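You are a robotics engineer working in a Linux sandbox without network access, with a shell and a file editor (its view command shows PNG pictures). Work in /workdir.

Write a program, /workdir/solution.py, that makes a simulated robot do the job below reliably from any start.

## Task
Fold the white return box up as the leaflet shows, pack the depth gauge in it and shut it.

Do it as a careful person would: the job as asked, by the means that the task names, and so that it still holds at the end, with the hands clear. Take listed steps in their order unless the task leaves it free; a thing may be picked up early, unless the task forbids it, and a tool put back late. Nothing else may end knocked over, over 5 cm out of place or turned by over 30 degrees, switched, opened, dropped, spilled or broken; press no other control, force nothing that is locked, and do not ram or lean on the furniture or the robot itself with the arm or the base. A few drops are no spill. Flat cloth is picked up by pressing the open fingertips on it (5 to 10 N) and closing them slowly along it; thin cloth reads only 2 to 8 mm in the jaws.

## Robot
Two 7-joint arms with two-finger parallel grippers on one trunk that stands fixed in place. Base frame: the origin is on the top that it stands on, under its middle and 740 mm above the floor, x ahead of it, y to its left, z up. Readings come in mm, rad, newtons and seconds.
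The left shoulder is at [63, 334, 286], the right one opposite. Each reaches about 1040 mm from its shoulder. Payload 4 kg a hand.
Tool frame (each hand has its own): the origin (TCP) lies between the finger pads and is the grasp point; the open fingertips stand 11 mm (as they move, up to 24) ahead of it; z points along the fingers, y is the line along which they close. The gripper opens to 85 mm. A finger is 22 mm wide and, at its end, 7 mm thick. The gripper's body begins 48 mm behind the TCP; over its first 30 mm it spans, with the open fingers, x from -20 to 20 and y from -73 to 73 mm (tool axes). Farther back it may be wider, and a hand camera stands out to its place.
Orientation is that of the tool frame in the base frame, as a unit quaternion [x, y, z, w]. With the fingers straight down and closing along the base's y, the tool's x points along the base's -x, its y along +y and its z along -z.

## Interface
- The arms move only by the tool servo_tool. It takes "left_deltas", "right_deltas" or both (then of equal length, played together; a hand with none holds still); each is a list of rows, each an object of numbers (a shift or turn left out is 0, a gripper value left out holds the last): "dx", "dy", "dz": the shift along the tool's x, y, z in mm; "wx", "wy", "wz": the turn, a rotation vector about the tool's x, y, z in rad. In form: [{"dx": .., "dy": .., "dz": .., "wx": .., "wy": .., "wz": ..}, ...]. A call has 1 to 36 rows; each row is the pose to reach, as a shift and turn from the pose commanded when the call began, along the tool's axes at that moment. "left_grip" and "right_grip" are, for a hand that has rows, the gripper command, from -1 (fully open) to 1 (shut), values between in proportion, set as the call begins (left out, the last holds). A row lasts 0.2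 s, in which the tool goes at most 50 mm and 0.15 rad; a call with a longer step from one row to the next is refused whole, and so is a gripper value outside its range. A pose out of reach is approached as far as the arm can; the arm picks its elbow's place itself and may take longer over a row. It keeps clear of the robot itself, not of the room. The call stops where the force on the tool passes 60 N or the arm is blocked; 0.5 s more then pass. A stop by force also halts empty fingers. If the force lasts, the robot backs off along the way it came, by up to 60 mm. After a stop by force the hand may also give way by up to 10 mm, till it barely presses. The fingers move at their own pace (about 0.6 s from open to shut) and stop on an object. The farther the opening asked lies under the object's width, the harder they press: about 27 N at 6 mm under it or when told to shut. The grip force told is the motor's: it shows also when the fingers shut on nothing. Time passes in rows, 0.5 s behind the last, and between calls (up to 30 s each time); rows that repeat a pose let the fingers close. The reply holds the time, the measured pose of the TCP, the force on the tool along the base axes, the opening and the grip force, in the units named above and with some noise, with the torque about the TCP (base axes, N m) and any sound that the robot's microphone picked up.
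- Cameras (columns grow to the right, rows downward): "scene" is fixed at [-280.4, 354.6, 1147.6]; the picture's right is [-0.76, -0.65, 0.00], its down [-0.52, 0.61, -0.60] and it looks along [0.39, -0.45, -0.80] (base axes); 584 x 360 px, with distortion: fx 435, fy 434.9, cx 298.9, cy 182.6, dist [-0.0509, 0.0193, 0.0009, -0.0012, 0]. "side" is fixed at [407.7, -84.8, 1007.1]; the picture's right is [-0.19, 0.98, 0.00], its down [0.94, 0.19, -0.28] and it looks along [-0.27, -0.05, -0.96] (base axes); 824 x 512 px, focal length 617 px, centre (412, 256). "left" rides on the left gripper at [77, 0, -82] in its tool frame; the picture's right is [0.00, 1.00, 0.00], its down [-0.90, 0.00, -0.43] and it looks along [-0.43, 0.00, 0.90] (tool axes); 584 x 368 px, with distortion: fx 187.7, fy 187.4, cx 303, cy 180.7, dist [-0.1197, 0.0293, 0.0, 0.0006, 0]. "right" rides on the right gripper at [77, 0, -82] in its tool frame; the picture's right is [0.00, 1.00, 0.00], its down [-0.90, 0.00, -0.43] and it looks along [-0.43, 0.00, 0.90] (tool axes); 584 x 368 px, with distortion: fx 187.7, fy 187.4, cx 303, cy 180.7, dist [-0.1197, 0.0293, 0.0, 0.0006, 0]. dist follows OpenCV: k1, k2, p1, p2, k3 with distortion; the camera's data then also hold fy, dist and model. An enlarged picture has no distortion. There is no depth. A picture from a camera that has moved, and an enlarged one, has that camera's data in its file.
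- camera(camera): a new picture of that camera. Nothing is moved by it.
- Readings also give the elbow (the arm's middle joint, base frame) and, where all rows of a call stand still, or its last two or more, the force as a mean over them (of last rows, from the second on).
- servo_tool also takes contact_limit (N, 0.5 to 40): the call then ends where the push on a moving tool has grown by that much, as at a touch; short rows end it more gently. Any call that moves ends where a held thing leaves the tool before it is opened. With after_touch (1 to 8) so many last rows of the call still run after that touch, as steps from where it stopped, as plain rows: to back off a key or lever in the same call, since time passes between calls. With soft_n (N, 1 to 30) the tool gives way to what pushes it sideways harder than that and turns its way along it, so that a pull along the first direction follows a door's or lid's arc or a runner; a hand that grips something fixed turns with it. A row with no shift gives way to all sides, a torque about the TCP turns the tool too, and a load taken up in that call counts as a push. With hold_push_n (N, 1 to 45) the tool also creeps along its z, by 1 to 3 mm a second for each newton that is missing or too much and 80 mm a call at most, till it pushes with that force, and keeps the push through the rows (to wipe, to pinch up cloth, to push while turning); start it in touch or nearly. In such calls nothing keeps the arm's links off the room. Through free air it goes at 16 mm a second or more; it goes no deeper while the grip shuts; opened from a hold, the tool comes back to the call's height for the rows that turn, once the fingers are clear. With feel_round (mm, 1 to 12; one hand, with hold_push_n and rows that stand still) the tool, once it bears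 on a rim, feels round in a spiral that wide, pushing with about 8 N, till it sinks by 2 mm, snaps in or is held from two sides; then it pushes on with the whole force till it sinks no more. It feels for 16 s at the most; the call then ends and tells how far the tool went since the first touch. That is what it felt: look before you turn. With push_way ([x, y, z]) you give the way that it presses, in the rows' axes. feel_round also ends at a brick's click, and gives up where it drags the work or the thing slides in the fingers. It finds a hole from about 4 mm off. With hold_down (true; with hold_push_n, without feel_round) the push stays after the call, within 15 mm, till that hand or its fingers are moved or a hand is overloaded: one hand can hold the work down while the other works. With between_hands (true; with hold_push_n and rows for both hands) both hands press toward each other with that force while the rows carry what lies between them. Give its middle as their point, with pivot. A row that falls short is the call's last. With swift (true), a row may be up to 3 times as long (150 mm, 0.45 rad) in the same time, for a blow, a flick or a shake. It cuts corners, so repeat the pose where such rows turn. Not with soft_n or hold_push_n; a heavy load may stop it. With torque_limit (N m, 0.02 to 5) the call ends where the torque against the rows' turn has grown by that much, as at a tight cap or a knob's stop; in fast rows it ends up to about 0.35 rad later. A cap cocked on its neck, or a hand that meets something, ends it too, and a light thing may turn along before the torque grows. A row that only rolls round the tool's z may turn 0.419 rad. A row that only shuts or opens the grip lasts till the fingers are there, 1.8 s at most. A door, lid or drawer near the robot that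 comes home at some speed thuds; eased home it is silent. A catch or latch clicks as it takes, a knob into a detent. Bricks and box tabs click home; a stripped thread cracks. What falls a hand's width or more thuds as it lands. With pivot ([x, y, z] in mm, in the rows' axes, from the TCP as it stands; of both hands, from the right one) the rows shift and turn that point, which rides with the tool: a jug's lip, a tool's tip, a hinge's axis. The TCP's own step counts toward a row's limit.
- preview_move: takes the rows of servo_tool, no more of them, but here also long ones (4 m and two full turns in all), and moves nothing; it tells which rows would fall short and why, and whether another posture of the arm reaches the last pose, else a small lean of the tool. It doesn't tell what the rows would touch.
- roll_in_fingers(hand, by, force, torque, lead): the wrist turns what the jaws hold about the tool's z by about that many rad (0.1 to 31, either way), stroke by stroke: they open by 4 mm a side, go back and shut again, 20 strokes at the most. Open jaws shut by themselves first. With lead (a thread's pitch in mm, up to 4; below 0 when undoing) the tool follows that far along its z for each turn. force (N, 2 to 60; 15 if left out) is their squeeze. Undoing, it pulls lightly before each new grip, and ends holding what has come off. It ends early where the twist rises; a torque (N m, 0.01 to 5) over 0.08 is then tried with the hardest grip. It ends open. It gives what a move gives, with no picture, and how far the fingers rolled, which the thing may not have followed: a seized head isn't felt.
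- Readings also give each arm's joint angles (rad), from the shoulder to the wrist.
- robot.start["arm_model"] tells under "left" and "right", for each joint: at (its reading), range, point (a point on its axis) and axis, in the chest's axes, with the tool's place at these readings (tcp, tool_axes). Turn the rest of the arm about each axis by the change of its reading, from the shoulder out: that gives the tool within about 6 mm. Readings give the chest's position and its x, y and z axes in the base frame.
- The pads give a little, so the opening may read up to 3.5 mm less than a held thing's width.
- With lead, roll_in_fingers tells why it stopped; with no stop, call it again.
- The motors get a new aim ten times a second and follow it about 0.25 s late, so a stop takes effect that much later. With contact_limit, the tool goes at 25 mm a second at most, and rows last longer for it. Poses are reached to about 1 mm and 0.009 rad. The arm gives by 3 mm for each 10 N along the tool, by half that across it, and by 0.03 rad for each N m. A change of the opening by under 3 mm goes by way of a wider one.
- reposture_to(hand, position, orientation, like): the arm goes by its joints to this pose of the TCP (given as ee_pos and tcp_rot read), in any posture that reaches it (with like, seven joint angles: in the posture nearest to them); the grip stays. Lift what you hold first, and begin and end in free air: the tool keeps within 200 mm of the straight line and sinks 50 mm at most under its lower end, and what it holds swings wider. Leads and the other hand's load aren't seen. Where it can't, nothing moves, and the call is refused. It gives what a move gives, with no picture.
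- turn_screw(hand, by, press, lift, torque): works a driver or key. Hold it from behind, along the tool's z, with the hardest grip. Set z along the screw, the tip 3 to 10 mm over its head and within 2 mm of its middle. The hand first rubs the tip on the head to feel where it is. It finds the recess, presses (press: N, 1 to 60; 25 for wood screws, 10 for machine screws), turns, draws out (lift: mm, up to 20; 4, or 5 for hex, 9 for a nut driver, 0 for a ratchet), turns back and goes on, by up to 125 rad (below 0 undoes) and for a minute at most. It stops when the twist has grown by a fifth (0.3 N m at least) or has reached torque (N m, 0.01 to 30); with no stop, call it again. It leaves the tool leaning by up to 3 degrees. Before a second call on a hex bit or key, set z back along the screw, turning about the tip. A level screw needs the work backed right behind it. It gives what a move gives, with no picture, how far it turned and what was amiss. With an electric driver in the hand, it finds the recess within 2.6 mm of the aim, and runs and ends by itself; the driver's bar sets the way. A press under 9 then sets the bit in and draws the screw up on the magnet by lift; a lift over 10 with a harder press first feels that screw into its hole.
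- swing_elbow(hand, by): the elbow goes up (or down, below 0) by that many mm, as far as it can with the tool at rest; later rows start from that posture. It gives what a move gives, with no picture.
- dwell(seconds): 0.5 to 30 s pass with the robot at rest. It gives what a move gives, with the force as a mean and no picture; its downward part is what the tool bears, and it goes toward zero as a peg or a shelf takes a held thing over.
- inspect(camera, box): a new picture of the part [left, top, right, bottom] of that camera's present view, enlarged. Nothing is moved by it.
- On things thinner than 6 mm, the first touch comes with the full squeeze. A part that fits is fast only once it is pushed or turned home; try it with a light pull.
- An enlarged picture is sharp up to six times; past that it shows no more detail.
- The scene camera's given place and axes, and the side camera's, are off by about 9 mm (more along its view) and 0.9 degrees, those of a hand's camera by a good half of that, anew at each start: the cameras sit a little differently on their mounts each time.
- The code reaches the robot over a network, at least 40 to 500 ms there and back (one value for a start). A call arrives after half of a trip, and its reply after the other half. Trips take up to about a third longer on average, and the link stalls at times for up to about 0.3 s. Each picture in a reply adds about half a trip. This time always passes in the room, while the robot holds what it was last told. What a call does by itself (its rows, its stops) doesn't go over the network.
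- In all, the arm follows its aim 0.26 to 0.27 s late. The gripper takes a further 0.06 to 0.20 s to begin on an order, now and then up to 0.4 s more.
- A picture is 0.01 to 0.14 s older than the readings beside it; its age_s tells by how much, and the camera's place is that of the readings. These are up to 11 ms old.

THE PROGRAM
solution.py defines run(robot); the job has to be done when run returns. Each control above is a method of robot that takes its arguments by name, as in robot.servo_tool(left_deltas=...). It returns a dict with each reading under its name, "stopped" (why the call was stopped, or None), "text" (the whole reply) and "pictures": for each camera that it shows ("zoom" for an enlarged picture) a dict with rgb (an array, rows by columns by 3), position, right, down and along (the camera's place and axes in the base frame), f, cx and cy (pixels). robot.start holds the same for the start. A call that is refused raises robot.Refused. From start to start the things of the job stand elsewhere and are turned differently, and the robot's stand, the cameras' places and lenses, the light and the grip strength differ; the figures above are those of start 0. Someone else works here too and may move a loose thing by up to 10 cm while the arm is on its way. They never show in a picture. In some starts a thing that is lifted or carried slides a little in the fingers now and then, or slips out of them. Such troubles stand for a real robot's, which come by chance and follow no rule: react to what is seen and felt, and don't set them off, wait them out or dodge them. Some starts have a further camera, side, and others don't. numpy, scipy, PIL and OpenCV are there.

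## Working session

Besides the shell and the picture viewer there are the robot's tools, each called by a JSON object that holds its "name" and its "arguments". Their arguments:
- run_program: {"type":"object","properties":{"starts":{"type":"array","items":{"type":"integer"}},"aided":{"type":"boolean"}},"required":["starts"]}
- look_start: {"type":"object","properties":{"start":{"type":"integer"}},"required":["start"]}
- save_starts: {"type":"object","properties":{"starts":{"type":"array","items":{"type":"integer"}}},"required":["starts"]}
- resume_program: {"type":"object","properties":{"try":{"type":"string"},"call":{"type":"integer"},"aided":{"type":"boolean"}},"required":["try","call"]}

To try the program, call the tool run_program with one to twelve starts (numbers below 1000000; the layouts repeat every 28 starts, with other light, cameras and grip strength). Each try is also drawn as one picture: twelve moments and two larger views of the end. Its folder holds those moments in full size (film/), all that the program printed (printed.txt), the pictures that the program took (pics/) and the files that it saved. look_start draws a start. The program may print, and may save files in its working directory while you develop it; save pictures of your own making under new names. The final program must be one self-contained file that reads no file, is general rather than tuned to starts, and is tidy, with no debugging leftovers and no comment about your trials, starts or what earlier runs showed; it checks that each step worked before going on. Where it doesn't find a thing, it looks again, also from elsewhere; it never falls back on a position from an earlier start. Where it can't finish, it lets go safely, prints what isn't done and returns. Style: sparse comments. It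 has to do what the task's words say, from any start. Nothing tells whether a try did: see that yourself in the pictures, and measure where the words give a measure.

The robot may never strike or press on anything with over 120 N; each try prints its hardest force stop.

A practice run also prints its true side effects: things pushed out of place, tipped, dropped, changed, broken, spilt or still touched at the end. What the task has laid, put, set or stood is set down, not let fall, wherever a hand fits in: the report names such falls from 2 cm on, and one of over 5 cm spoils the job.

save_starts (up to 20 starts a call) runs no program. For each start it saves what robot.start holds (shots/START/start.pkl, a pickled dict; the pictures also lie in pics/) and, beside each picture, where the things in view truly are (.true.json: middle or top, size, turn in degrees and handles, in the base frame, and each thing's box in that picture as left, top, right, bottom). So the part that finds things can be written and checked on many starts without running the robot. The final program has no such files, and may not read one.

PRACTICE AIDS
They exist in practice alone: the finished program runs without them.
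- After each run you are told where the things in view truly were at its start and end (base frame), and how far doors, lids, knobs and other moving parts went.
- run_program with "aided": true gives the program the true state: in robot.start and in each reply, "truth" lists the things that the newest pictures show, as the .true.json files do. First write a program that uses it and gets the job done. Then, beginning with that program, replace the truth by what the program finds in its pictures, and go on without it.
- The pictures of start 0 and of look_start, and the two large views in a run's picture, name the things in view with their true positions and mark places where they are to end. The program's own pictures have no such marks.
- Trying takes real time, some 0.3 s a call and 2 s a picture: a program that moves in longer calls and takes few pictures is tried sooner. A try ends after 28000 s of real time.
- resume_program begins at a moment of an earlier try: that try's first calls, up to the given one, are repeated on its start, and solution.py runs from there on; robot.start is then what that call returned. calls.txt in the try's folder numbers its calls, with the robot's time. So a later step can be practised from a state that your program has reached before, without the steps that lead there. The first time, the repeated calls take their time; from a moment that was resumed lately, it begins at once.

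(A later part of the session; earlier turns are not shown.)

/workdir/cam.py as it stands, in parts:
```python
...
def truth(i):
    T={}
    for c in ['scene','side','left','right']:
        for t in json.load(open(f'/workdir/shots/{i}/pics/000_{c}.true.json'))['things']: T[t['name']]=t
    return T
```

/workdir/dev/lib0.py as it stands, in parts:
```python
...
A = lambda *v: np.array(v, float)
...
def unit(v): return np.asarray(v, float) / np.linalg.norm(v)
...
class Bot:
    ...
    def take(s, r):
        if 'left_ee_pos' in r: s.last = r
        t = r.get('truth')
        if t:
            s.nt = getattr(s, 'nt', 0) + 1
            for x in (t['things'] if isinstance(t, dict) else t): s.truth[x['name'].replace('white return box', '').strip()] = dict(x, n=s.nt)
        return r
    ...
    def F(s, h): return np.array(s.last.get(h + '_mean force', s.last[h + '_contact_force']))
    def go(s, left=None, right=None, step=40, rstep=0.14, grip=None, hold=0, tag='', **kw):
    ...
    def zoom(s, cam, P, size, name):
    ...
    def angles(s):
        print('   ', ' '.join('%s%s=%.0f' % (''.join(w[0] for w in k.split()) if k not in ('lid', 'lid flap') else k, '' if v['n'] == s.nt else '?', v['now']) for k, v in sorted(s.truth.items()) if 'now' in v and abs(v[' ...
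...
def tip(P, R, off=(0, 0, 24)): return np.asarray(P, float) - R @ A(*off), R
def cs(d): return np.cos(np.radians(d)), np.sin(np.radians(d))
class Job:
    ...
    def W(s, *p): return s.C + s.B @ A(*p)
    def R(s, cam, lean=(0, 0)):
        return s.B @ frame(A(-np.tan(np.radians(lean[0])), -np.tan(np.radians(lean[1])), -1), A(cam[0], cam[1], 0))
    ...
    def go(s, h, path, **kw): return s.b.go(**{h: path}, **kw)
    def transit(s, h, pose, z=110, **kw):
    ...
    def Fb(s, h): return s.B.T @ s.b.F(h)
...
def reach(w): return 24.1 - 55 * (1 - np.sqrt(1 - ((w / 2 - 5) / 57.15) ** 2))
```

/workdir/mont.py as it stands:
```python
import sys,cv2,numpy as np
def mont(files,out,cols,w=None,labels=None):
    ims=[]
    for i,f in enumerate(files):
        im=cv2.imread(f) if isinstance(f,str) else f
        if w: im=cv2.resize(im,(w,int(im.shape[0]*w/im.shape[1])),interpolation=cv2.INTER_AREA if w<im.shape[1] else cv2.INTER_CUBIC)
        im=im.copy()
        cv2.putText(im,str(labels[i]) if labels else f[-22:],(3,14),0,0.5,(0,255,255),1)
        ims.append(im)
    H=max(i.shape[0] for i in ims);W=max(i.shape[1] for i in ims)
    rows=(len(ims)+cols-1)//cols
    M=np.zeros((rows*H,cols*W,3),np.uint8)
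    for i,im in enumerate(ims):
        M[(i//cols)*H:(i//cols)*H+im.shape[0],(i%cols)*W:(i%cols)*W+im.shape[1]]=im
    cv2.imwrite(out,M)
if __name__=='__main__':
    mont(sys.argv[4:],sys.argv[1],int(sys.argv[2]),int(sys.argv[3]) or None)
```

{"name": "resume_program", "arguments": {"try": "035_start27", "call": 223, "aided": true}}

```text
start 27: the program ran to its end; ended at 487 s after 22 calls; force stops 0; side effects: return box lid is still touched; return box right dust is still touched; return box left dust is still touched; picture: runs/036_start27/film.png
truly, at the start (base frame, mm): white return box middle [241.0, -110.0, 2.0], turned 81.0 degrees; depth gauge middle [244.0, 254.0, 10.0], turned 22.0 degrees; white return box inside top [240.0, -110.0, 3.0], turned 81.0 degrees; white return box inner wall middle [366.0, -131.0, 2.0], turned to -0.0 degrees (shut 90.0, open 0.0); white return box wall top middle [344.0, -127.0, 2.0], turned to -0.0 degrees (shut 90.0, open 0.0); white return box left front ear middle [306.0, -223.0, 2.0], turned to -0.0 degrees (shut 90.0, open 0.0); white return box front wall middle [321.0, -123.0, 2.0], turned to -0.0 degrees (shut 90.0, open 0.0); white return box right front ear middle [339.0, -24.0, 2.0], turned to -0.0 degrees (shut 90.0, open 0.0); white return box left side middle [225.0, -210.0, 2.0], turned to 0.0 degrees (shut 90.0, open 0.0); white return box right side middle [257.0, -10.0, 2.0], turned to 0.0 degrees (shut 90.0, open 0.0)
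truly, at the end (base frame, mm): white return box middle [297.0, -26.0, 1.0], turned 108.0 degrees; depth gauge middle [296.0, -27.0, 12.0], turned -72.0 degrees; white return box inside top [296.0, -26.0, 3.0], turned 108.0 degrees; white return box right lid wing middle [266.0, 43.0, 71.0], turned to 99.8 degrees (shut 90.0, open 0.0); white return box left lid wing middle [314.0, -106.0, 71.0], turned to 71.7 degrees (shut 90.0, open 0.0); white return box lid middle [278.0, -32.0, 79.0], turned to 46.0 degrees (shut 90.0, open 0.0); white return box lid flap middle [330.0, -15.0, 111.0], turned to 69.5 degrees (shut 90.0, open 0.0); white return box right side middle [272.0, 52.0, 21.0], turned to 89.2 degrees (shut 90.0, open 0.0); white return box left side middle [322.0, -104.0, 21.0], turned to 88.8 degrees (shut 90.0, open 0.0); white return box left back ear middle [260.0, -100.0, 21.0], turned to 90.2 degrees (shut 90.0, open 0.0); white return box back wall middle [239.0, -45.0, 21.0], turned to 90.8 degrees (shut 90.0, open 0.0); white return box wall top middle [353.0, -8.0, 41.0], turned to 87.1 degrees (shut 90.0, open 0.0); white return box right back ear middle [224.0, 13.0, 21.0], turned to 90.2 degrees (shut 90.0, open 0.0); white return box left front ear middle [370.0, -63.0, 21.0], turned to 89.5 degrees (shut 90.0, open 0.0); white return box inner wall middle [349.0, -9.0, 22.0], turned to 91.8 degrees (shut 90.0, open 0.0); white return box front wall middle [356.0, -7.0, 21.0], turned to 89.2 degrees (shut 90.0, open 0.0)
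truly, parts that move: white return box inner wall turns from 90 (shut) to 0 (open) degrees: -0 at the start, -0 to 93.8 on the way, 91.8 at the end; white return box wall top turns from 90 (shut) to 0 (open) degrees: -0 at the start, -0 to 87.1 on the way, 87.1 at the end; white return box left front ear turns from 90 (shut) to 0 (open) degrees: -0 at the start, -0 to 89.5 on the way, 89.5 at the end; white return box front wall turns from 90 (shut) to 0 (open) degrees: -0 at the start, -0 to 90.6 on the way, 89.2 at the end; white return box right front ear turns from 90 (shut) to 0 (open) degrees: -0 at the start, -0 to -0 on the way, -0 at the end; white return box left side turns from 90 (shut) to 0 (open) degrees: 0 at the start, 0 to 88.8 on the way, 88.8 at the end; white return box right side turns from 90 (shut) to 0 (open) degrees: 0 at the start, 0 to 89.2 on the way, 89.2 at the end; white return box lid turns from 90 (shut) to 0 (open) degrees: 32.1 at the start, 19.3 to 46 on the way, 46 at the end
    bw=48 fw=89 iw=93 lbe=85 llw=62 ls=89 lid=20 lid flap=70 rbe=85 rlw=65 rs=89 wt=86 [274.0, 95.0, 2.0] -179.0 0
carry   t=459.7 | l err[ 0.7 -0.2 -0.3] 0.0d F[ 0.3 -0.1  0. ] o9.7  
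    bw=46 lfe=90 [290.0, -31.0, 2.0] 105.0 0
    bw=72 lbe=88 lid=26 rbe=88 [290.0, -31.0, 2.0] 105.0 0
lid40   t=479.7 | r err[ 1.  -0.3 -0.7] 0.1d F[-0.3 -0.5  0.6] o85.2  
    bw=90 lbe=90 lid=32 rbe=90 [290.0, -31.0, 2.0] 105.0 0
tuck    t=482.6 | l err[-0.2  1.2 -1.4] 0.3d F[-0.7  3.7 -0.9] o0.3 | r err[ 1.9 -2.4  0.2] 0.3d F[ 0.9 -4.2  2.6] o85.2  
    llw=70 lid=38 rlw=84 [291.0, -29.0, 3.0] 108.0 1
lid50   t=484.7 | l err[-0.8  0.6 -1.9] 0.2d F[-1.7  3.9  1.8] o0.3 | r err[ 1.  -2.4  1.4] 0.6d F[-0.7 -5.5  5.5] o85.2  
    llw=72 lid=46 rlw=94 [294.0, -29.0, 2.0] 108.0 0
lid62   t=487.0 | l err[ 0.1  0.1 -1.3] 0.2d F[0.2 2.8 1.1] o0.3 | r err[-0.5 -2.8  7.5] 0.5d F[-6.2 -8.6 22.6] o85.4  
    rlw=100 [297.0, -26.0, 1.0] 108.0 0
```

```bash
cd /workdir; ls runs/036_start27; python3 mont.py v/a.png 2 660 runs/036_start27/z0[4-7]_b.png
```

```text
calls.txt
film
film.png
pics
printed.txt
solution.py
z01_b.png
z02_b.png
z03_b.png
z04_b.png
z05_b.png
z06_b.png
z07_b.png
```

View /workdir/v/a.png

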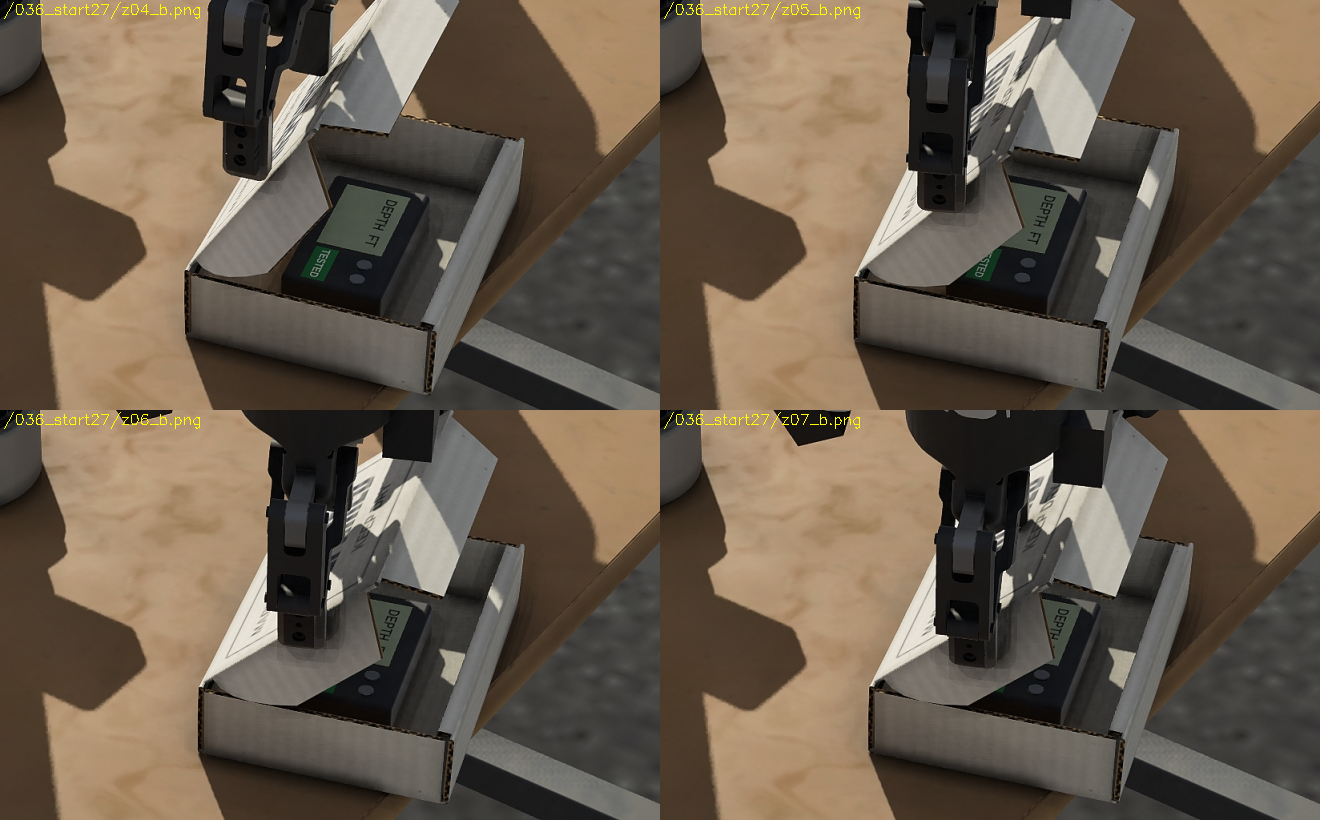

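```bash
cd /workdir; tail -12 runs/036_start27/calls.txt; cat > dev/e20.py <<'E'
def main(robot):
    b = Bot(robot); j = Job(b, (290, -31), 105)
    def see(p=(0, 10, 50), c='side', z=280):
        b.zoom(c, j.W(*p), z, 'b'); b.angles()
    h, g = 'right', 'left'
    def Lp(X, s, d, bw, t):
        c, n = cs(bw + t)
        return A(X, 61.5 + 39.5 * cs(bw)[0] + s * c - d * n, 1.5 + 39.5 * cs(bw)[1] + s * n + d * c)
    def V(bw, t, dep, s=80, off=0, X=-77.2):
        lo = Lp(X, s, dep - 1.5 - off, bw, t); up = Lp(X + np.sqrt(85 ** 2 - dep ** 2), s, -1.5 - off, bw, t)
        y = unit(up - lo); z = unit(A(0, 0, -1) + y * y[2]); x = np.cross(y, z)
        if x[1] < 0: x, y = -x, -y
        Rr = j.B @ np.stack([x, y, z], 1)
        return tip(j.W(*(lo + up) / 2), Rr, (-11, 0, reach(85)))
    Rw = j.R((1, 0), (12, 0))
    Wp = lambda bw, t, X=77.2: tip(j.W(*Lp(X, 80, 24, bw, t)), Rw, (-11, 0, 24))
    b.go(left=Wp(86, 34, 110), right=V(86, 34, 0, X=-104), step=5, hold=1, grip={g: 0, h: 85})
    b.go(left=Wp(86, 34, 104), right=V(86, 34, 27, X=-104), step=5, hold=1, tag='ready'); see()
    b.go(left=Wp(86, 34, 77), right=V(86, 34, 27, X=-77), step=3, hold=2, tag='tuck'); see()
    if np.linalg.norm(A(*b.truth['']['centre'][:2]) - j.C[:2]) > 15: return
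    for ts in ((42, 50), (56, 62), (68, 72)):
        b.go(left=[Wp(86, t) for t in ts], right=[V(86, t, 27) for t in ts], step=4, hold=2, tag='lid%d' % ts[-1]); see()
        if j.Fb(h)[2] > 10: return
    b.go(left=Wp(86, 72, 110), right=V(86, 72, 27, X=-85), step=6, hold=1)
    j.go(h, V(86, 72, -4, X=-42), step=6, hold=2, tag='untuck'); see()
    for t in (68, 62, 74):
        j.go(h, V(86, t, -4, X=-42), step=3, hold=2); b.take(robot.dwell(seconds=4)); print(t, np.round(b.F(h), 2).tolist(), end=''); see()
E
cat dev/lib0.py dev/e20.py > solution.py
```

```text
234 473.0 s servo_tool
235 476.8 s servo_tool
236 476.8 s inspect
237 479.7 s servo_tool
238 479.7 s inspect
239 480.8 s servo_tool
240 482.6 s servo_tool
241 482.6 s inspect
242 484.7 s servo_tool
243 484.7 s inspect
244 487.0 s servo_tool
245 487.0 s inspect
```

{"name": "resume_program", "arguments": {"try": "036_start27", "call": 238, "aided": true}}

```text
start 27: the program ran to its end; ended at 487 s after 6 calls; force stops 0; side effects: return box lid is still touched; return box right dust is still touched; return box left dust is still touched; picture: runs/037_start27/film.png
truly, at the start (base frame, mm): white return box middle [241.0, -110.0, 2.0], turned 81.0 degrees; depth gauge middle [244.0, 254.0, 10.0], turned 22.0 degrees; white return box inside top [240.0, -110.0, 3.0], turned 81.0 degrees; white return box inner wall middle [366.0, -131.0, 2.0], turned to -0.0 degrees (shut 90.0, open 0.0); white return box wall top middle [344.0, -127.0, 2.0], turned to -0.0 degrees (shut 90.0, open 0.0); white return box left front ear middle [306.0, -223.0, 2.0], turned to -0.0 degrees (shut 90.0, open 0.0); white return box front wall middle [321.0, -123.0, 2.0], turned to -0.0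 degrees (shut 90.0, open 0.0); white return box right front ear middle [339.0, -24.0, 2.0], turned to -0.0 degrees (shut 90.0, open 0.0); white return box left side middle [225.0, -210.0, 2.0], turned to 0.0 degrees (shut 90.0, open 0.0); white return box right side middle [257.0, -10.0, 2.0], turned to 0.0 degrees (shut 90.0, open 0.0)
truly, at the end (base frame, mm): white return box middle [328.0, -9.0, 2.0], turned 112.0 degrees; depth gauge middle [325.0, -10.0, 13.0], turned -68.0 degrees; white return box inside top [326.0, -10.0, 3.0], turned 112.0 degrees; white return box right lid wing middle [250.0, 39.0, 95.0], turned to 103.9 degrees (shut 90.0, open 0.0); white return box left lid wing middle [307.0, -105.0, 95.0], turned to 69.7 degrees (shut 90.0, open 0.0); white return box lid middle [264.0, -34.0, 94.0], turned to 27.2 degrees (shut 90.0, open 0.0); white return box lid flap middle [284.0, -26.0, 154.0], turned to 69.5 degrees (shut 90.0, open 0.0); white return box left back ear middle [295.0, -86.0, 21.0], turned to 87.5 degrees (shut 90.0, open 0.0); white return box right side middle [298.0, 67.0, 21.0], turned to 89.2 degrees (shut 90.0, open 0.0); white return box right back ear middle [251.0, 25.0, 21.0], turned to 87.7 degrees (shut 90.0, open 0.0); white return box back wall middle [264.0, -34.0, 20.0], turned to 69.4 degrees (shut 90.0, open 0.0); white return box left side middle [358.0, -85.0, 21.0], turned to 88.7 degrees (shut 90.0, open 0.0); white return box wall top middle [382.0, 13.0, 41.0], turned to 87.1 degrees (shut 90.0, open 0.0); white return box inner wall middle [379.0, 11.0, 22.0], turned to 91.8 degrees (shut 90.0, open 0.0); white return box left front ear middle [404.0, -41.0, 21.0], turned to 89.5 degrees (shut 90.0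, open 0.0); white return box front wall middle [385.0, 14.0, 21.0], turned to 89.2 degrees (shut 90.0, open 0.0)
truly, parts that move: white return box inner wall turns from 90 (shut) to 0 (open) degrees: -0 at the start, -0 to 93.8 on the way, 91.8 at the end; white return box wall top turns from 90 (shut) to 0 (open) degrees: -0 at the start, -0 to 87.1 on the way, 87.1 at the end; white return box left front ear turns from 90 (shut) to 0 (open) degrees: -0 at the start, -0 to 89.5 on the way, 89.5 at the end; white return box front wall turns from 90 (shut) to 0 (open) degrees: -0 at the start, -0 to 89.4 on the way, 89.2 at the end; white return box right front ear turns from 90 (shut) to 0 (open) degrees: -0 at the start, -0 to -0 on the way, -0 at the end; white return box left side turns from 90 (shut) to 0 (open) degrees: 0 at the start, 0 to 88.7 on the way, 88.7 at the end; white return box right side turns from 90 (shut) to 0 (open) degrees: 0 at the start, 0 to 89.2 on the way, 89.2 at the end; white return box left back ear turns from 90 (shut) to 0 (open) degrees: 85 at the start, 84.8 to 89.5 on the way, 87.5 at the end
ready   t=483.3 | l err[ 0.3  0.7 -0.7] 0.2d F[-0.7  0.1  0.6] o0.0 | r err[ 0.5 -0.7 -0.9] 0.2d F[-1.2 -0.9 -0.4] o85.2  
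    bw=78 fw=89 iw=92 lbe=88 lfe=90 llw=62 ls=89 lid=28 lid flap=70 rbe=88 rlw=65 rs=89 wt=87 [318.0, -38.0, 2.0] 110.0 0
tuck    t=486.5 | l err[ 1.1  1.1 -0.5] 0.1d F[0.1 2.4 0.2] o0.0 | r err[ 0.4 -0.  -0.5] 0.1d F[-0.1 -2.7  0.1] o85.2  
    bw=69 llw=70 rlw=104 [328.0, -9.0, 2.0] 112.0 0
```

```bash
cd /workdir; python3 mont.py v/a.png 2 660 runs/037_start27/z0[1-2]_b.png; python3 - <<'E'
import cv2
im=cv2.imread('/workdir/runs/037_start27/film.png'); a=cv2.imread('/workdir/v/a.png')
import numpy as np
im=cv2.resize(im[600:],(a.shape[1],int(400*a.shape[1]/1280)))
cv2.imwrite('/workdir/v/a.png',np.vstack([a,im]))
E
```

```text
(no output)
```

View /workdir/v/a.png

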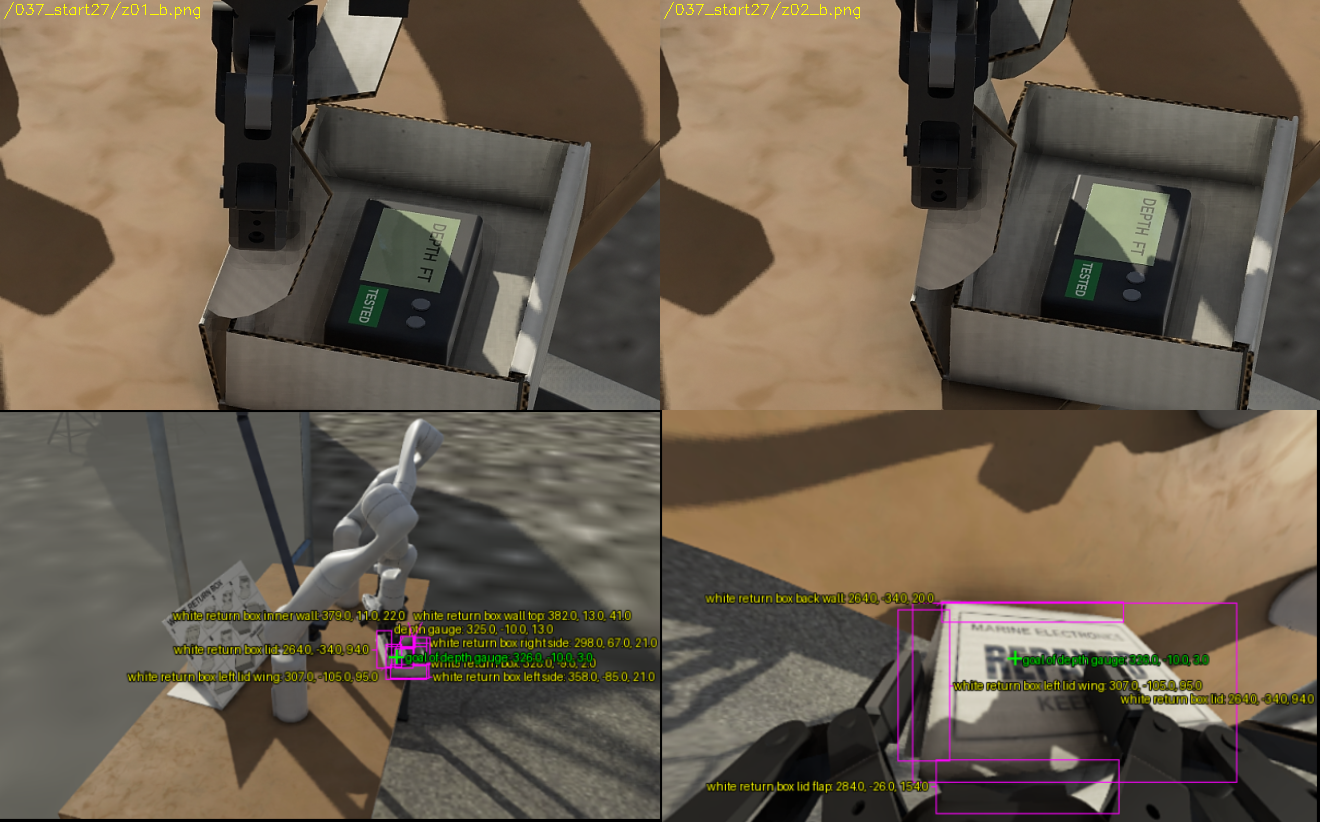

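```bash
cd /workdir; tail -22 runs/036_start27/calls.txt | head -11; cat > dev/e21.py <<'E'
def main(robot):
    b = Bot(robot); j = Job(b, (290, -31), 105)
    def see(p=(0, 10, 50), c='side', z=280):
        b.zoom(c, j.W(*p), z, 'b'); b.angles()
    def Lp(X, s, d, bw, t):
        c, n = cs(bw + t)
        return A(X, 61.5 + 39.5 * cs(bw)[0] + s * c - d * n, 1.5 + 39.5 * cs(bw)[1] + s * n + d * c)
    def Wp(sx, bw, t, X=75, d=21):
        R = j.R((sx, -0.2), (sx * 16, 0))
        p = j.W(*Lp(sx * X, 72, d, bw, t))
        y = -7 * np.sign((j.B.T @ R[:, 1])[1])
        return tip(p, R, (-11, y, 24))
    both = lambda qs, tag='', **kw: b.go(left=[Wp(1, *q) for q in qs], right=[Wp(-1, *q) for q in qs], tag=tag, **kw)
    see()
    j.transit('left', Wp(1, 46, 20, 110), grip={'left': 0}, z=200)
    j.transit('right', Wp(-1, 46, 20, 110), grip={'right': 0}, z=200); see()
    both([(46, 20, 96, 19), (46, 20, 74)], 'tuck', step=3, hold=2); see()
    both([(58, 24, 74), (68, 28, 74)], 'up', step=5, hold=2); see()
    both([(76, 33, 74), (84, 40, 74)], 'l40', step=5, hold=2); see()
    if np.linalg.norm(A(*b.truth['']['centre'][:2]) - j.C[:2]) > 25: return
    for ts in ((46, 52), (58, 64), (68, 72)):
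        both([(87, t, 74) for t in ts], 'lid%d' % ts[-1], step=4, hold=2); see()
        if j.Fb('left')[2] > 8: return
    both([(87, 72, 100)], 'off', step=3, hold=2); see()
    b.take(robot.dwell(seconds=10)); see()
E
cat dev/lib0.py dev/e21.py > solution.py
```

```text
224 446.6 s camera
225 446.7 s inspect
226 451.4 s servo_tool
227 452.5 s servo_tool
228 454.3 s servo_tool
229 459.7 s servo_tool
230 461.3 s servo_tool
231 462.2 s servo_tool
232 462.3 s inspect
233 468.8 s servo_tool
234 473.0 s servo_tool
```

{"name": "resume_program", "arguments": {"try": "036_start27", "call": 232, "aided": true}}

```text
start 27: the program ran to its end; ended at 503 s after 21 calls; force stops 0; side effects: none; picture: runs/038_start27/film.png
truly, at the start (base frame, mm): white return box middle [241.0, -110.0, 2.0], turned 81.0 degrees; depth gauge middle [244.0, 254.0, 10.0], turned 22.0 degrees; white return box inside top [240.0, -110.0, 3.0], turned 81.0 degrees; white return box inner wall middle [366.0, -131.0, 2.0], turned to -0.0 degrees (shut 90.0, open 0.0); white return box wall top middle [344.0, -127.0, 2.0], turned to -0.0 degrees (shut 90.0, open 0.0); white return box left front ear middle [306.0, -223.0, 2.0], turned to -0.0 degrees (shut 90.0, open 0.0); white return box front wall middle [321.0, -123.0, 2.0], turned to -0.0 degrees (shut 90.0, open 0.0); white return box right front ear middle [339.0, -24.0, 2.0], turned to -0.0 degrees (shut 90.0, open 0.0); white return box left side middle [225.0, -210.0, 2.0], turned to 0.0 degrees (shut 90.0, open 0.0); white return box right side middle [257.0, -10.0, 2.0], turned to 0.0 degrees (shut 90.0, open 0.0)
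truly, at the end (base frame, mm): white return box middle [297.0, -28.0, 2.0], turned 106.0 degrees; depth gauge middle [296.0, -29.0, 13.0], turned -74.0 degrees; white return box inside top [295.0, -29.0, 3.0], turned 106.0 degrees; white return box right side middle [275.0, 50.0, 21.0], turned to 89.2 degrees (shut 90.0, open 0.0); white return box left side middle [319.0, -107.0, 21.0], turned to 88.7 degrees (shut 90.0, open 0.0); white return box left back ear middle [255.0, -102.0, 21.0], turned to 84.7 degrees (shut 90.0, open 0.0); white return box right back ear middle [223.0, 13.0, 21.0], turned to 85.1 degrees (shut 90.0, open 0.0); white return box left front ear middle [369.0, -68.0, 21.0], turned to 89.5 degrees (shut 90.0, open 0.0); white return box left lid wing middle [220.0, -137.0, 88.0], turned to 62.6 degrees (shut 90.0, open 0.0); white return box right lid wing middle [175.0, 24.0, 88.0], turned to 64.9 degrees (shut 90.0, open 0.0); white return box wall top middle [353.0, -13.0, 41.0], turned to 87.1 degrees (shut 90.0, open 0.0); white return box inner wall middle [350.0, -14.0, 22.0], turned to 91.8 degrees (shut 90.0, open 0.0); white return box front wall middle [357.0, -12.0, 21.0], turned to 89.2 degrees (shut 90.0, open 0.0); white return box back wall middle [224.0, -49.0, 16.0], turned to 45.6 degrees (shut 90.0, open 0.0); white return box lid middle [187.0, -59.0, 80.0], turned to 18.5 degrees (shut 90.0, open 0.0); white return box lid flap middle [174.0, -63.0, 142.0], turned to 69.5 degrees (shut 90.0, open 0.0)
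truly, parts that move: white return box inner wall turns from 90 (shut) to 0 (open) degrees: -0 at the start, -0 to 93.8 on the way, 91.8 at the end; white return box wall top turns from 90 (shut) to 0 (open) degrees: -0 at the start, -0 to 87.1 on the way, 87.1 at the end; white return box left front ear turns from 90 (shut) to 0 (open) degrees: -0 at the start, -0 to 89.5 on the way, 89.5 at the end; white return box front wall turns from 90 (shut) to 0 (open) degrees: -0 at the start, -0 to 89.4 on the way, 89.2 at the end; white return box right front ear turns from 90 (shut) to 0 (open) degrees: -0 at the start, -0 to -0 on the way, -0 at the end; white return box left side turns from 90 (shut) to 0 (open) degrees: 0 at the start, 0 to 88.7 on the way, 88.7 at the end; white return box right side turns from 90 (shut) to 0 (open) degrees: 0 at the start, 0 to 89.2 on the way, 89.2 at the end; white return box left back ear turns from 90 (shut) to 0 (open) degrees: 85 at the start, 84.7 to 88.6 on the way, 84.7 at the end
    bw=46 fw=89 iw=92 lbe=85 lfe=90 llw=62 ls=89 lid=19 lid flap=70 rbe=85 rlw=65 rs=89 wt=87 [290.0, -31.0, 2.0] 105.0 0
     [290.0, -31.0, 2.0] 105.0 0
tuck    t=476.5 | l err[-1.1  1.3 -0.4] 0.5d F[-0.7  2.5  0.3] o0.0 | r err[ 1.4 -1.8 -0.6] 0.2d F[ 0.7 -2.7  0.1] o0.1  
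    llw=95 rlw=94 [290.0, -31.0, 2.0] 105.0 0
    bw=64 lbe=87 lid=27 rbe=87 rlw=97 [295.0, -30.0, 2.0] 105.0 0
l40     t=482.9 | l err[-0.2  2.3 -0. ] 0.5d F[-0.2  1.2  0.6] o0.0 | r err[ 1.  -0.5 -0.7] 0.2d F[ 0.3 -1.9  0.2] o0.1  
    bw=80 lbe=89 lid=34 rlw=95 [296.0, -28.0, 2.0] 106.0 0
lid52   t=485.2 | l err[-0.7  0.5  0.5] 0.6d F[ 0.1 -0.1 -0.2] o0.0 | r err[ 1.  -0.9 -0.6] 0.2d F[-0.1  0.1 -0.5] o0.1  
    bw=46 lbe=85 llw=63 lid=18 rbe=85 rlw=65 [297.0, -28.0, 2.0] 106.0 0
lid64   t=487.1 | l err[-0.4  1.2  0. ] 0.6d F[ 0.1 -0.1 -0.1] o0.0 | r err[ 1.  -1.6 -0.6] 0.2d F[ 0.  -0.   0.1] o0.1  
     [297.0, -28.0, 2.0] 106.0 0
lid72   t=489.0 | l err[ 0.4  0.9 -0.6] 0.6d F[-0.2  0.1 -0.2] o0.0 | r err[ 1.  -0.5 -0.1] 0.2d F[ 0.1 -0.4 -0.2] o0.1  
     [297.0, -28.0, 2.0] 106.0 0
off     t=491.9 | l err[-0.   0.4  0.4] 0.6d F[0.2 0.5 0.1] o0.0 | r err[ 0.4 -0.6 -0.5] 0.2d F[-0.1 -0.1  0. ] o0.1  
     [297.0, -28.0, 2.0] 106.0 0
     [297.0, -28.0, 2.0] 106.0 0
```

```bash
cd /workdir; python3 - <<'E'
s=open('dev/e21.py').read()
s=s.replace("X=75, d=21","X=75, d=12").replace("(sx, -0.2), (sx * 16, 0)","(sx, -0.08), (sx * 22, 0)")
s=s.replace("(46, 20, 96, 19), (46, 20, 74)","(46, 19, 96, 11), (46, 19, 74.5)").replace(", 74)",", 74.5)")
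s=s.replace("(58, 24, 74.5), (68, 28, 74.5)","(55, 25, 74.5), (65, 31, 74.5)").replace("(76, 33, 74.5), (84, 40, 74.5)","(73, 36, 74.5), (80, 43, 74.5)")
s=s.replace("for ts in ((46, 52), (58, 64), (68, 72))","for ts in ((47, 52), (58, 64), (68, 72))").replace("(87, t, 74.5)","(min(88, 80 + (t - 43) * .6), t, 74.5)")
s=s.replace("Wp(1, 46, 20, 110)","Wp(1, 46, 20, 104)").replace("Wp(-1, 46, 20, 110)","Wp(-1, 46, 20, 104)")
open('dev/e21.py','w').write(s)
E
cat dev/lib0.py dev/e21.py > solution.py
```

```text
(no output)
```

{"name": "resume_program", "arguments": {"try": "036_start27", "call": 232, "aided": true}}

```text
start 27: the program ran to its end; ended at 470 s after 3 calls; force stops 0; side effects: none; picture: runs/039_start27/film.png
truly, at the start (base frame, mm): white return box middle [241.0, -110.0, 2.0], turned 81.0 degrees; depth gauge middle [244.0, 254.0, 10.0], turned 22.0 degrees; white return box inside top [240.0, -110.0, 3.0], turned 81.0 degrees; white return box inner wall middle [366.0, -131.0, 2.0], turned to -0.0 degrees (shut 90.0, open 0.0); white return box wall top middle [344.0, -127.0, 2.0], turned to -0.0 degrees (shut 90.0, open 0.0); white return box left front ear middle [306.0, -223.0, 2.0], turned to -0.0 degrees (shut 90.0, open 0.0); white return box front wall middle [321.0, -123.0, 2.0], turned to -0.0 degrees (shut 90.0, open 0.0); white return box right front ear middle [339.0, -24.0, 2.0], turned to -0.0 degrees (shut 90.0, open 0.0); white return box left side middle [225.0, -210.0, 2.0], turned to 0.0 degrees (shut 90.0, open 0.0); white return box right side middle [257.0, -10.0, 2.0], turned to 0.0 degrees (shut 90.0, open 0.0)
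truly, at the end (base frame, mm): white return box middle [290.0, -31.0, 2.0], turned 105.0 degrees; depth gauge middle [290.0, -31.0, 13.0], turned -75.0 degrees; white return box inside top [288.0, -31.0, 3.0], turned 105.0 degrees; white return box right lid wing middle [170.0, 23.0, 89.0], turned to 64.6 degrees (shut 90.0, open 0.0); white return box lid flap middle [169.0, -63.0, 143.0], turned to 69.5 degrees (shut 90.0, open 0.0); white return box lid middle [181.0, -60.0, 81.0], turned to 19.3 degrees (shut 90.0, open 0.0); white return box right back ear middle [217.0, 11.0, 21.0], turned to 85.2 degrees (shut 90.0, open 0.0); white return box right side middle [269.0, 48.0, 21.0], turned to 89.2 degrees (shut 90.0, open 0.0); white return box back wall middle [217.0, -50.0, 16.0], turned to 45.8 degrees (shut 90.0, open 0.0); white return box left lid wing middle [213.0, -138.0, 88.0], turned to 62.4 degrees (shut 90.0, open 0.0); white return box left back ear middle [247.0, -104.0, 21.0], turned to 84.8 degrees (shut 90.0, open 0.0); white return box wall top middle [347.0, -16.0, 41.0], turned to 87.1 degrees (shut 90.0, open 0.0); white return box inner wall middle [343.0, -17.0, 22.0], turned to 91.9 degrees (shut 90.0, open 0.0); white return box left side middle [311.0, -110.0, 21.0], turned to 88.7 degrees (shut 90.0, open 0.0); white return box front wall middle [350.0, -15.0, 21.0], turned to 89.2 degrees (shut 90.0, open 0.0); white return box left front ear middle [361.0, -72.0, 21.0], turned to 89.5 degrees (shut 90.0, open 0.0)
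truly, parts that move: white return box inner wall turns from 90 (shut) to 0 (open) degrees: -0 at the start, -0 to 91.9 on the way, 91.9 at the end; white return box wall top turns from 90 (shut) to 0 (open) degrees: -0 at the start, -0 to 87.1 on the way, 87.1 at the end; white return box left front ear turns from 90 (shut) to 0 (open) degrees: -0 at the start, -0 to 89.5 on the way, 89.5 at the end; white return box front wall turns from 90 (shut) to 0 (open) degrees: -0 at the start, -0 to 89.2 on the way, 89.2 at the end; white return box right front ear turns from 90 (shut) to 0 (open) degrees: -0 at the start, -0 to -0 on the way, -0 at the end; white return box left side turns from 90 (shut) to 0 (open) degrees: 0 at the start, 0 to 88.7 on the way, 88.7 at the end; white return box right side turns from 90 (shut) to 0 (open) degrees: 0 at the start, 0 to 89.2 on the way, 89.2 at the end; white return box right back ear turns from 90 (shut) to 0 (open) degrees: 85.2 at the start, 85.2 to 85.2 on the way, 85.2 at the end
    bw=46 fw=89 iw=92 lbe=85 lfe=90 llw=62 ls=89 lid=19 lid flap=70 rbe=85 rlw=65 rs=89 wt=87 [290.0, -31.0, 2.0] 105.0 0
TEXT ['left hand out of reach, approached as far as the arm can: row 29 (row 29: joint 4 at its end (1 is at the shoulder); short by 24.0 mm and 0.0 rad)']
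transit t=469.6 | l err[-0.4  0.5 48.3] 0.2d F[ 0.7 -0.5  0.3] o0.0  
STOP
```

```bash
cd /workdir; python3 - <<'E'
s=open('dev/e21.py').read()
a=s.index("        R = j.R((sx, -0.08)"); b=s.index("    both =")
s=s[:a]+'''        R = j.R((sx, 0), (sx * 22, -22))
        pts = [A(-11, y, 24) for y in (-7, 7)] + [A(-13.5, y, 14) for y in (-16, 16)]
        dep = [sx * (j.B.T @ R @ q)[0] for q in pts]
        if X > 100: print(np.array(dep))
        return tip(j.W(*Lp(sx * X, 72, d, bw, t)), R, (-11, 0, 24))
'''+s[b:]
open('dev/e21.py','w').write(s)
E
cat dev/lib0.py dev/e21.py > solution.py
```

```text
(no output)
```

{"name": "resume_program", "arguments": {"try": "036_start27", "call": 232, "aided": true}}

```text
start 27: the program ran to its end; ended at 482 s after 11 calls; force stops 0; side effects: return box right dust is still touched; return box left dust is still touched; picture: runs/040_start27/film.png
truly, at the start (base frame, mm): white return box middle [241.0, -110.0, 2.0], turned 81.0 degrees; depth gauge middle [244.0, 254.0, 10.0], turned 22.0 degrees; white return box inside top [240.0, -110.0, 3.0], turned 81.0 degrees; white return box inner wall middle [366.0, -131.0, 2.0], turned to -0.0 degrees (shut 90.0, open 0.0); white return box wall top middle [344.0, -127.0, 2.0], turned to -0.0 degrees (shut 90.0, open 0.0); white return box left front ear middle [306.0, -223.0, 2.0], turned to -0.0 degrees (shut 90.0, open 0.0); white return box front wall middle [321.0, -123.0, 2.0], turned to -0.0 degrees (shut 90.0, open 0.0); white return box right front ear middle [339.0, -24.0, 2.0], turned to -0.0 degrees (shut 90.0, open 0.0); white return box left side middle [225.0, -210.0, 2.0], turned to 0.0 degrees (shut 90.0, open 0.0); white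 return box right side middle [257.0, -10.0, 2.0], turned to 0.0 degrees (shut 90.0, open 0.0)
truly, at the end (base frame, mm): white return box middle [327.0, -22.0, 2.0], turned 105.0 degrees; depth gauge middle [327.0, -22.0, 13.0], turned -75.0 degrees; white return box inside top [326.0, -22.0, 3.0], turned 105.0 degrees; white return box right lid wing middle [247.0, 34.0, 92.0], turned to 97.6 degrees (shut 90.0, open 0.0); white return box left lid wing middle [285.0, -110.0, 92.0], turned to 100.3 degrees (shut 90.0, open 0.0); white return box left back ear middle [285.0, -95.0, 21.0], turned to 86.1 degrees (shut 90.0, open 0.0); white return box right back ear middle [255.0, 20.0, 21.0], turned to 86.4 degrees (shut 90.0, open 0.0); white return box lid middle [252.0, -42.0, 90.0], turned to 38.9 degrees (shut 90.0, open 0.0); white return box lid flap middle [272.0, -37.0, 150.0], turned to 69.5 degrees (shut 90.0, open 0.0); white return box left side middle [349.0, -101.0, 21.0], turned to 88.7 degrees (shut 90.0, open 0.0); white return box right side middle [306.0, 57.0, 21.0], turned to 89.2 degrees (shut 90.0, open 0.0); white return box back wall middle [258.0, -41.0, 18.0], turned to 56.6 degrees (shut 90.0, open 0.0); white return box left front ear middle [399.0, -63.0, 21.0], turned to 89.5 degrees (shut 90.0, open 0.0); white return box wall top middle [384.0, -7.0, 41.0], turned to 87.1 degrees (shut 90.0, open 0.0); white return box inner wall middle [380.0, -8.0, 22.0], turned to 91.8 degrees (shut 90.0, open 0.0); white return box front wall middle [387.0, -6.0, 21.0], turned to 89.2 degrees (shut 90.0, open 0.0)
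truly, parts that move: white return box inner wall turns from 90 (shut) to 0 (open) degrees: -0 at the start, -0 to 91.9 on the way, 91.8 at the end; white return box wall top turns from 90 (shut) to 0 (open) degrees: -0 at the start, -0 to 87.1 on the way, 87.1 at the end; white return box left front ear turns from 90 (shut) to 0 (open) degrees: -0 at the start, -0 to 89.5 on the way, 89.5 at the end; white return box front wall turns from 90 (shut) to 0 (open) degrees: -0 at the start, -0 to 89.2 on the way, 89.2 at the end; white return box right front ear turns from 90 (shut) to 0 (open) degrees: -0 at the start, -0 to -0 on the way, -0 at the end; white return box left side turns from 90 (shut) to 0 (open) degrees: 0 at the start, 0 to 88.7 on the way, 88.7 at the end; white return box right side turns from 90 (shut) to 0 (open) degrees: 0 at the start, 0 to 89.2 on the way, 89.2 at the end; white return box right back ear turns from 90 (shut) to 0 (open) degrees: 85.2 at the start, 85.1 to 86.4 on the way, 86.4 at the end
    bw=46 fw=89 iw=92 lbe=85 lfe=90 llw=62 ls=89 lid=19 lid flap=70 rbe=85 rlw=65 rs=89 wt=87 [290.0, -31.0, 2.0] 105.0 0
[-18.7 -18.7 -17.6 -17.6]
[-18.7 -18.7 -17.6 -17.6]
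     [290.0, -31.0, 2.0] 105.0 0
tuck    t=475.6 | l err[-1.   0.5 -0.7] 0.4d F[-1.7  5.1  1.4] o0.0 | r err[ 3.1 -1.7  0.9] 0.3d F[ 1.2 -5.   0.1] o0.1  
    llw=99 rlw=99 [290.0, -31.0, 2.0] 106.0 0
    bw=55 llw=101 [322.0, -22.0, 2.0] 105.0 0
l40     t=482.1 | l err[-0.2  0.4  0.4] 0.4d F[-0.8  2.6  1.2] o0.0 | r err[ 1.8 -0.8  0.7] 0.2d F[ 0.5 -3.2  1.7] o0.1  
    bw=57 lid=39 rlw=98 [327.0, -22.0, 2.0] 105.0 0
```

```bash
cd /workdir; cat > dev/e22.py <<'E'
def main(robot):
    b = Bot(robot); j = Job(b, (274, 94.5), 180.5)
    def see(p=(0, 10, 50), c='side', z=280):
        b.zoom(c, j.W(*p), z, 'b'); b.angles()
    h, g = 'right', 'left'
    def Lp(X, s, d, bw, t):
        c, n = cs(bw + t)
        return A(X, 61.5 + 39.5 * cs(bw)[0] + s * c - d * n, 1.5 + 39.5 * cs(bw)[1] + s * n + d * c)
    def V(bw, t, dep, s=80, off=0, X=77.2):
        lo = Lp(X, s, dep - 1.5 - off, bw, t); up = Lp(X - np.sqrt(85 ** 2 - dep ** 2), s, -1.5 - off, bw, t)
        y = unit(up - lo); z = unit(A(0, 0, -1) + y * y[2]); x = np.cross(y, z)
        if x[1] < 0: x, y = -x, -y
        return tip(j.W(*(lo + up) / 2), j.B @ np.stack([x, y, z], 1), (-11, 0, reach(85)))
    S = lambda lam, dz=0: tip(j.W(-83, 35, 40.5 + dz), j.R((-1, 0), (-lam, 0)), (-6, 0, 24))
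    j.transit(g, S(32, 15), grip={g: 0}, z=150)
    j.go(g, S(32, -9), step=3, hold=2, tag='hold'); see()
    R = j.R((0, 1))
    P = lambda t, m=25, d=0: tip(j.W(40, 61.5 + 153.7 * cs(t)[0] + d, 1.5 + 153.7 * cs(t)[1] - m), R, (-11, 0, reach(85)))
    j.transit(h, P(58, d=10), z=200, grip={h: 85})
    j.go(h, [P(t) for t in range(60, 91, 5)], step=10, hold=2, tag='up'); see()
    j.go(h, V(78, 26, 0, X=100), step=6, hold=2, tag='lid'); see()
    j.go(g, [S(l, -9) for l in (27, 22, 17, 13)], rstep=.05, hold=2, tag='shoe'); see()
    j.go(h, [V(86, 34, 0, X=102), V(86, 34, 27, X=102)], step=5, hold=1, tag='ready'); see()
    j.go(h, V(86, 34, 27, X=76), step=3, hold=2, tag='tuck'); see()
    if np.linalg.norm(A(*b.truth['']['centre'][:2]) - j.C[:2]) > 15: return
    for ts in ((40, 46), (52, 58)):
        j.go(h, [V(88, t, 27, X=76) for t in ts], step=4, hold=2, tag='lid%d' % ts[-1]); see()
        if j.Fb(h)[2] > 12: return
    j.go(h, V(88, 58, 27, X=88), step=4, hold=1, tag='out'); see()
    j.go(h, [V(88, 58, -3, X=88), V(88, 64, -3, X=88)], step=4, hold=1, tag='flat'); see()
    j.go(g, [S(13, 5), (S(13, 20)[0] + j.B @ A(-40, 0, 0), S(13)[1])], step=5, hold=1, tag='leave'); see()
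    j.go(h, V(88, 72, -3, X=88), step=4, hold=1, tag='lid72'); see()
    for t in (68, 62, 73):
        j.go(h, V(88, t, -3, X=88), step=3, hold=2); b.take(robot.dwell(seconds=4)); print(t, np.round(b.F(h), 2).tolist(), end=''); see()
E
cat dev/lib0.py dev/e22.py > solution.py
```

```text
(no output)
```

{"name": "resume_program", "arguments": {"try": "035_start27", "call": 223, "aided": true}}

```text
start 27: the program ran to its end; ended at 476 s after 19 calls; force stops 0; side effects: return box lid is still touched; return box right dust is still touched; return box left dust is still touched; return box left side is still touched; picture: runs/041_start27/film.png
truly, at the start (base frame, mm): white return box middle [241.0, -110.0, 2.0], turned 81.0 degrees; depth gauge middle [244.0, 254.0, 10.0], turned 22.0 degrees; white return box inside top [240.0, -110.0, 3.0], turned 81.0 degrees; white return box inner wall middle [366.0, -131.0, 2.0], turned to -0.0 degrees (shut 90.0, open 0.0); white return box wall top middle [344.0, -127.0, 2.0], turned to -0.0 degrees (shut 90.0, open 0.0); white return box left front ear middle [306.0, -223.0, 2.0], turned to -0.0 degrees (shut 90.0, open 0.0); white return box front wall middle [321.0, -123.0, 2.0], turned to -0.0 degrees (shut 90.0, open 0.0); white return box right front ear middle [339.0, -24.0, 2.0], turned to -0.0 degrees (shut 90.0, open 0.0); white return box left side middle [225.0, -210.0, 2.0], turned to 0.0 degrees (shut 90.0, open 0.0); white return box right side middle [257.0, -10.0, 2.0], turned to 0.0 degrees (shut 90.0, open 0.0)
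truly, at the end (base frame, mm): white return box middle [274.0, 98.0, 1.0], turned 178.0 degrees; depth gauge middle [274.0, 97.0, 12.0], turned -2.0 degrees; white return box left lid wing middle [354.0, 87.0, 71.0], turned to 76.2 degrees (shut 90.0, open 0.0); white return box lid middle [273.0, 78.0, 79.0], turned to 46.1 degrees (shut 90.0, open 0.0); white return box right lid wing middle [199.0, 92.0, 71.0], turned to 99.2 degrees (shut 90.0, open 0.0); white return box left side middle [356.0, 96.0, 21.0], turned to 88.2 degrees (shut 90.0, open 0.0); white return box left back ear middle [332.0, 39.0, 21.0], turned to 92.6 degrees (shut 90.0, open 0.0); white return box lid flap middle [275.0, 133.0, 111.0], turned to 69.5 degrees (shut 90.0, open 0.0); white return box right side middle [192.0, 101.0, 21.0], turned to 89.2 degrees (shut 90.0, open 0.0); white return box right back ear middle [213.0, 43.0, 21.0], turned to 92.6 degrees (shut 90.0, open 0.0); white return box wall top middle [276.0, 157.0, 41.0], turned to 85.7 degrees (shut 90.0, open 0.0); white return box back wall middle [272.0, 37.0, 21.0], turned to 90.9 degrees (shut 90.0, open 0.0); white return box inner wall middle [276.0, 153.0, 22.0], turned to 93.2 degrees (shut 90.0, open 0.0); white return box front wall middle [276.0, 160.0, 21.0], turned to 89.2 degrees (shut 90.0, open 0.0)
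truly, parts that move: white return box inner wall turns from 90 (shut) to 0 (open) degrees: -0 at the start, -0 to 93.3 on the way, 93.2 at the end; white return box wall top turns from 90 (shut) to 0 (open) degrees: -0 at the start, -0 to 85.7 on the way, 85.7 at the end; white return box left front ear turns from 90 (shut) to 0 (open) degrees: -0 at the start, -0 to -0 on the way, -0 at the end; white return box front wall turns from 90 (shut) to 0 (open) degrees: -0 at the start, -0 to 89.2 on the way, 89.2 at the end; white return box right front ear turns from 90 (shut) to 0 (open) degrees: -0 at the start, -0 to -0 on the way, -0 at the end; white return box left side turns from 90 (shut) to 0 (open) degrees: 0 at the start, 0 to 88.7 on the way, 88.2 at the end; white return box right side turns from 90 (shut) to 0 (open) degrees: 0 at the start, 0 to 89.2 on the way, 89.2 at the end; white return box left back ear turns from 90 (shut) to 0 (open) degrees: 85 at the start, 85 to 92.6 on the way, 92.6 at the end
hold    t=453.5 | l err[ 1.9 -0.8  7.1] 0.4d F[ 1.1  0.9 15. ] o0.0  
    bw=48 fw=89 iw=93 lbe=85 llw=62 ls=89 lid=20 lid flap=70 rbe=85 rlw=65 rs=89 wt=86 [274.0, 95.0, 2.0] -180.0 0
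    bw=72 lbe=88 lid=26 rbe=88 [273.0, 95.0, 2.0] -180.0 0
lid     t=462.8 | r err[ 0.6 -0.4  0.3] 0.2d F[-0.1 -0.4 -0.1] o85.2  
    bw=76 lid=28 [273.0, 95.0, 2.0] 180.0 0
shoe    t=465.5 | l err[ 3.1 -0.9  7.2] 0.6d F[ 0.7  0.8 15.7] o0.0  
    llw=68 [273.0, 95.0, 2.0] 180.0 0
ready   t=468.5 | r err[1.1 0.8 0.3] 0.5d F[-0.2  0.2  0.1] o85.2  
    bw=88 llw=71 lid=31 [273.0, 96.0, 2.0] 180.0 0
tuck    t=471.4 | r err[0.6 0.2 0.1] 0.4d F[-2.3  0.   1.2] o85.2  
    llw=73 lid=33 rlw=92 [273.0, 96.0, 4.0] 180.0 2
lid46   t=473.9 | r err[1.  0.1 0.6] 0.2d F[-2.6 -1.   1.6] o85.2  
    bw=91 lbe=90 llw=76 lid=41 rbe=90 rlw=94 [273.0, 96.0, 3.0] 179.0 1
lid58   t=476.2 | r err[ 2.  -3.1  5.3] 2.0d F[-3.2 -9.9 12.5] o85.9  
    lbe=93 lid=46 rbe=93 rlw=99 [274.0, 98.0, 1.0] 178.0 0
```

```bash
cd /workdir; python3 mont.py v/a.png 2 660 runs/041_start27/z0[3468]_b.png
```

```text
(no output)
```

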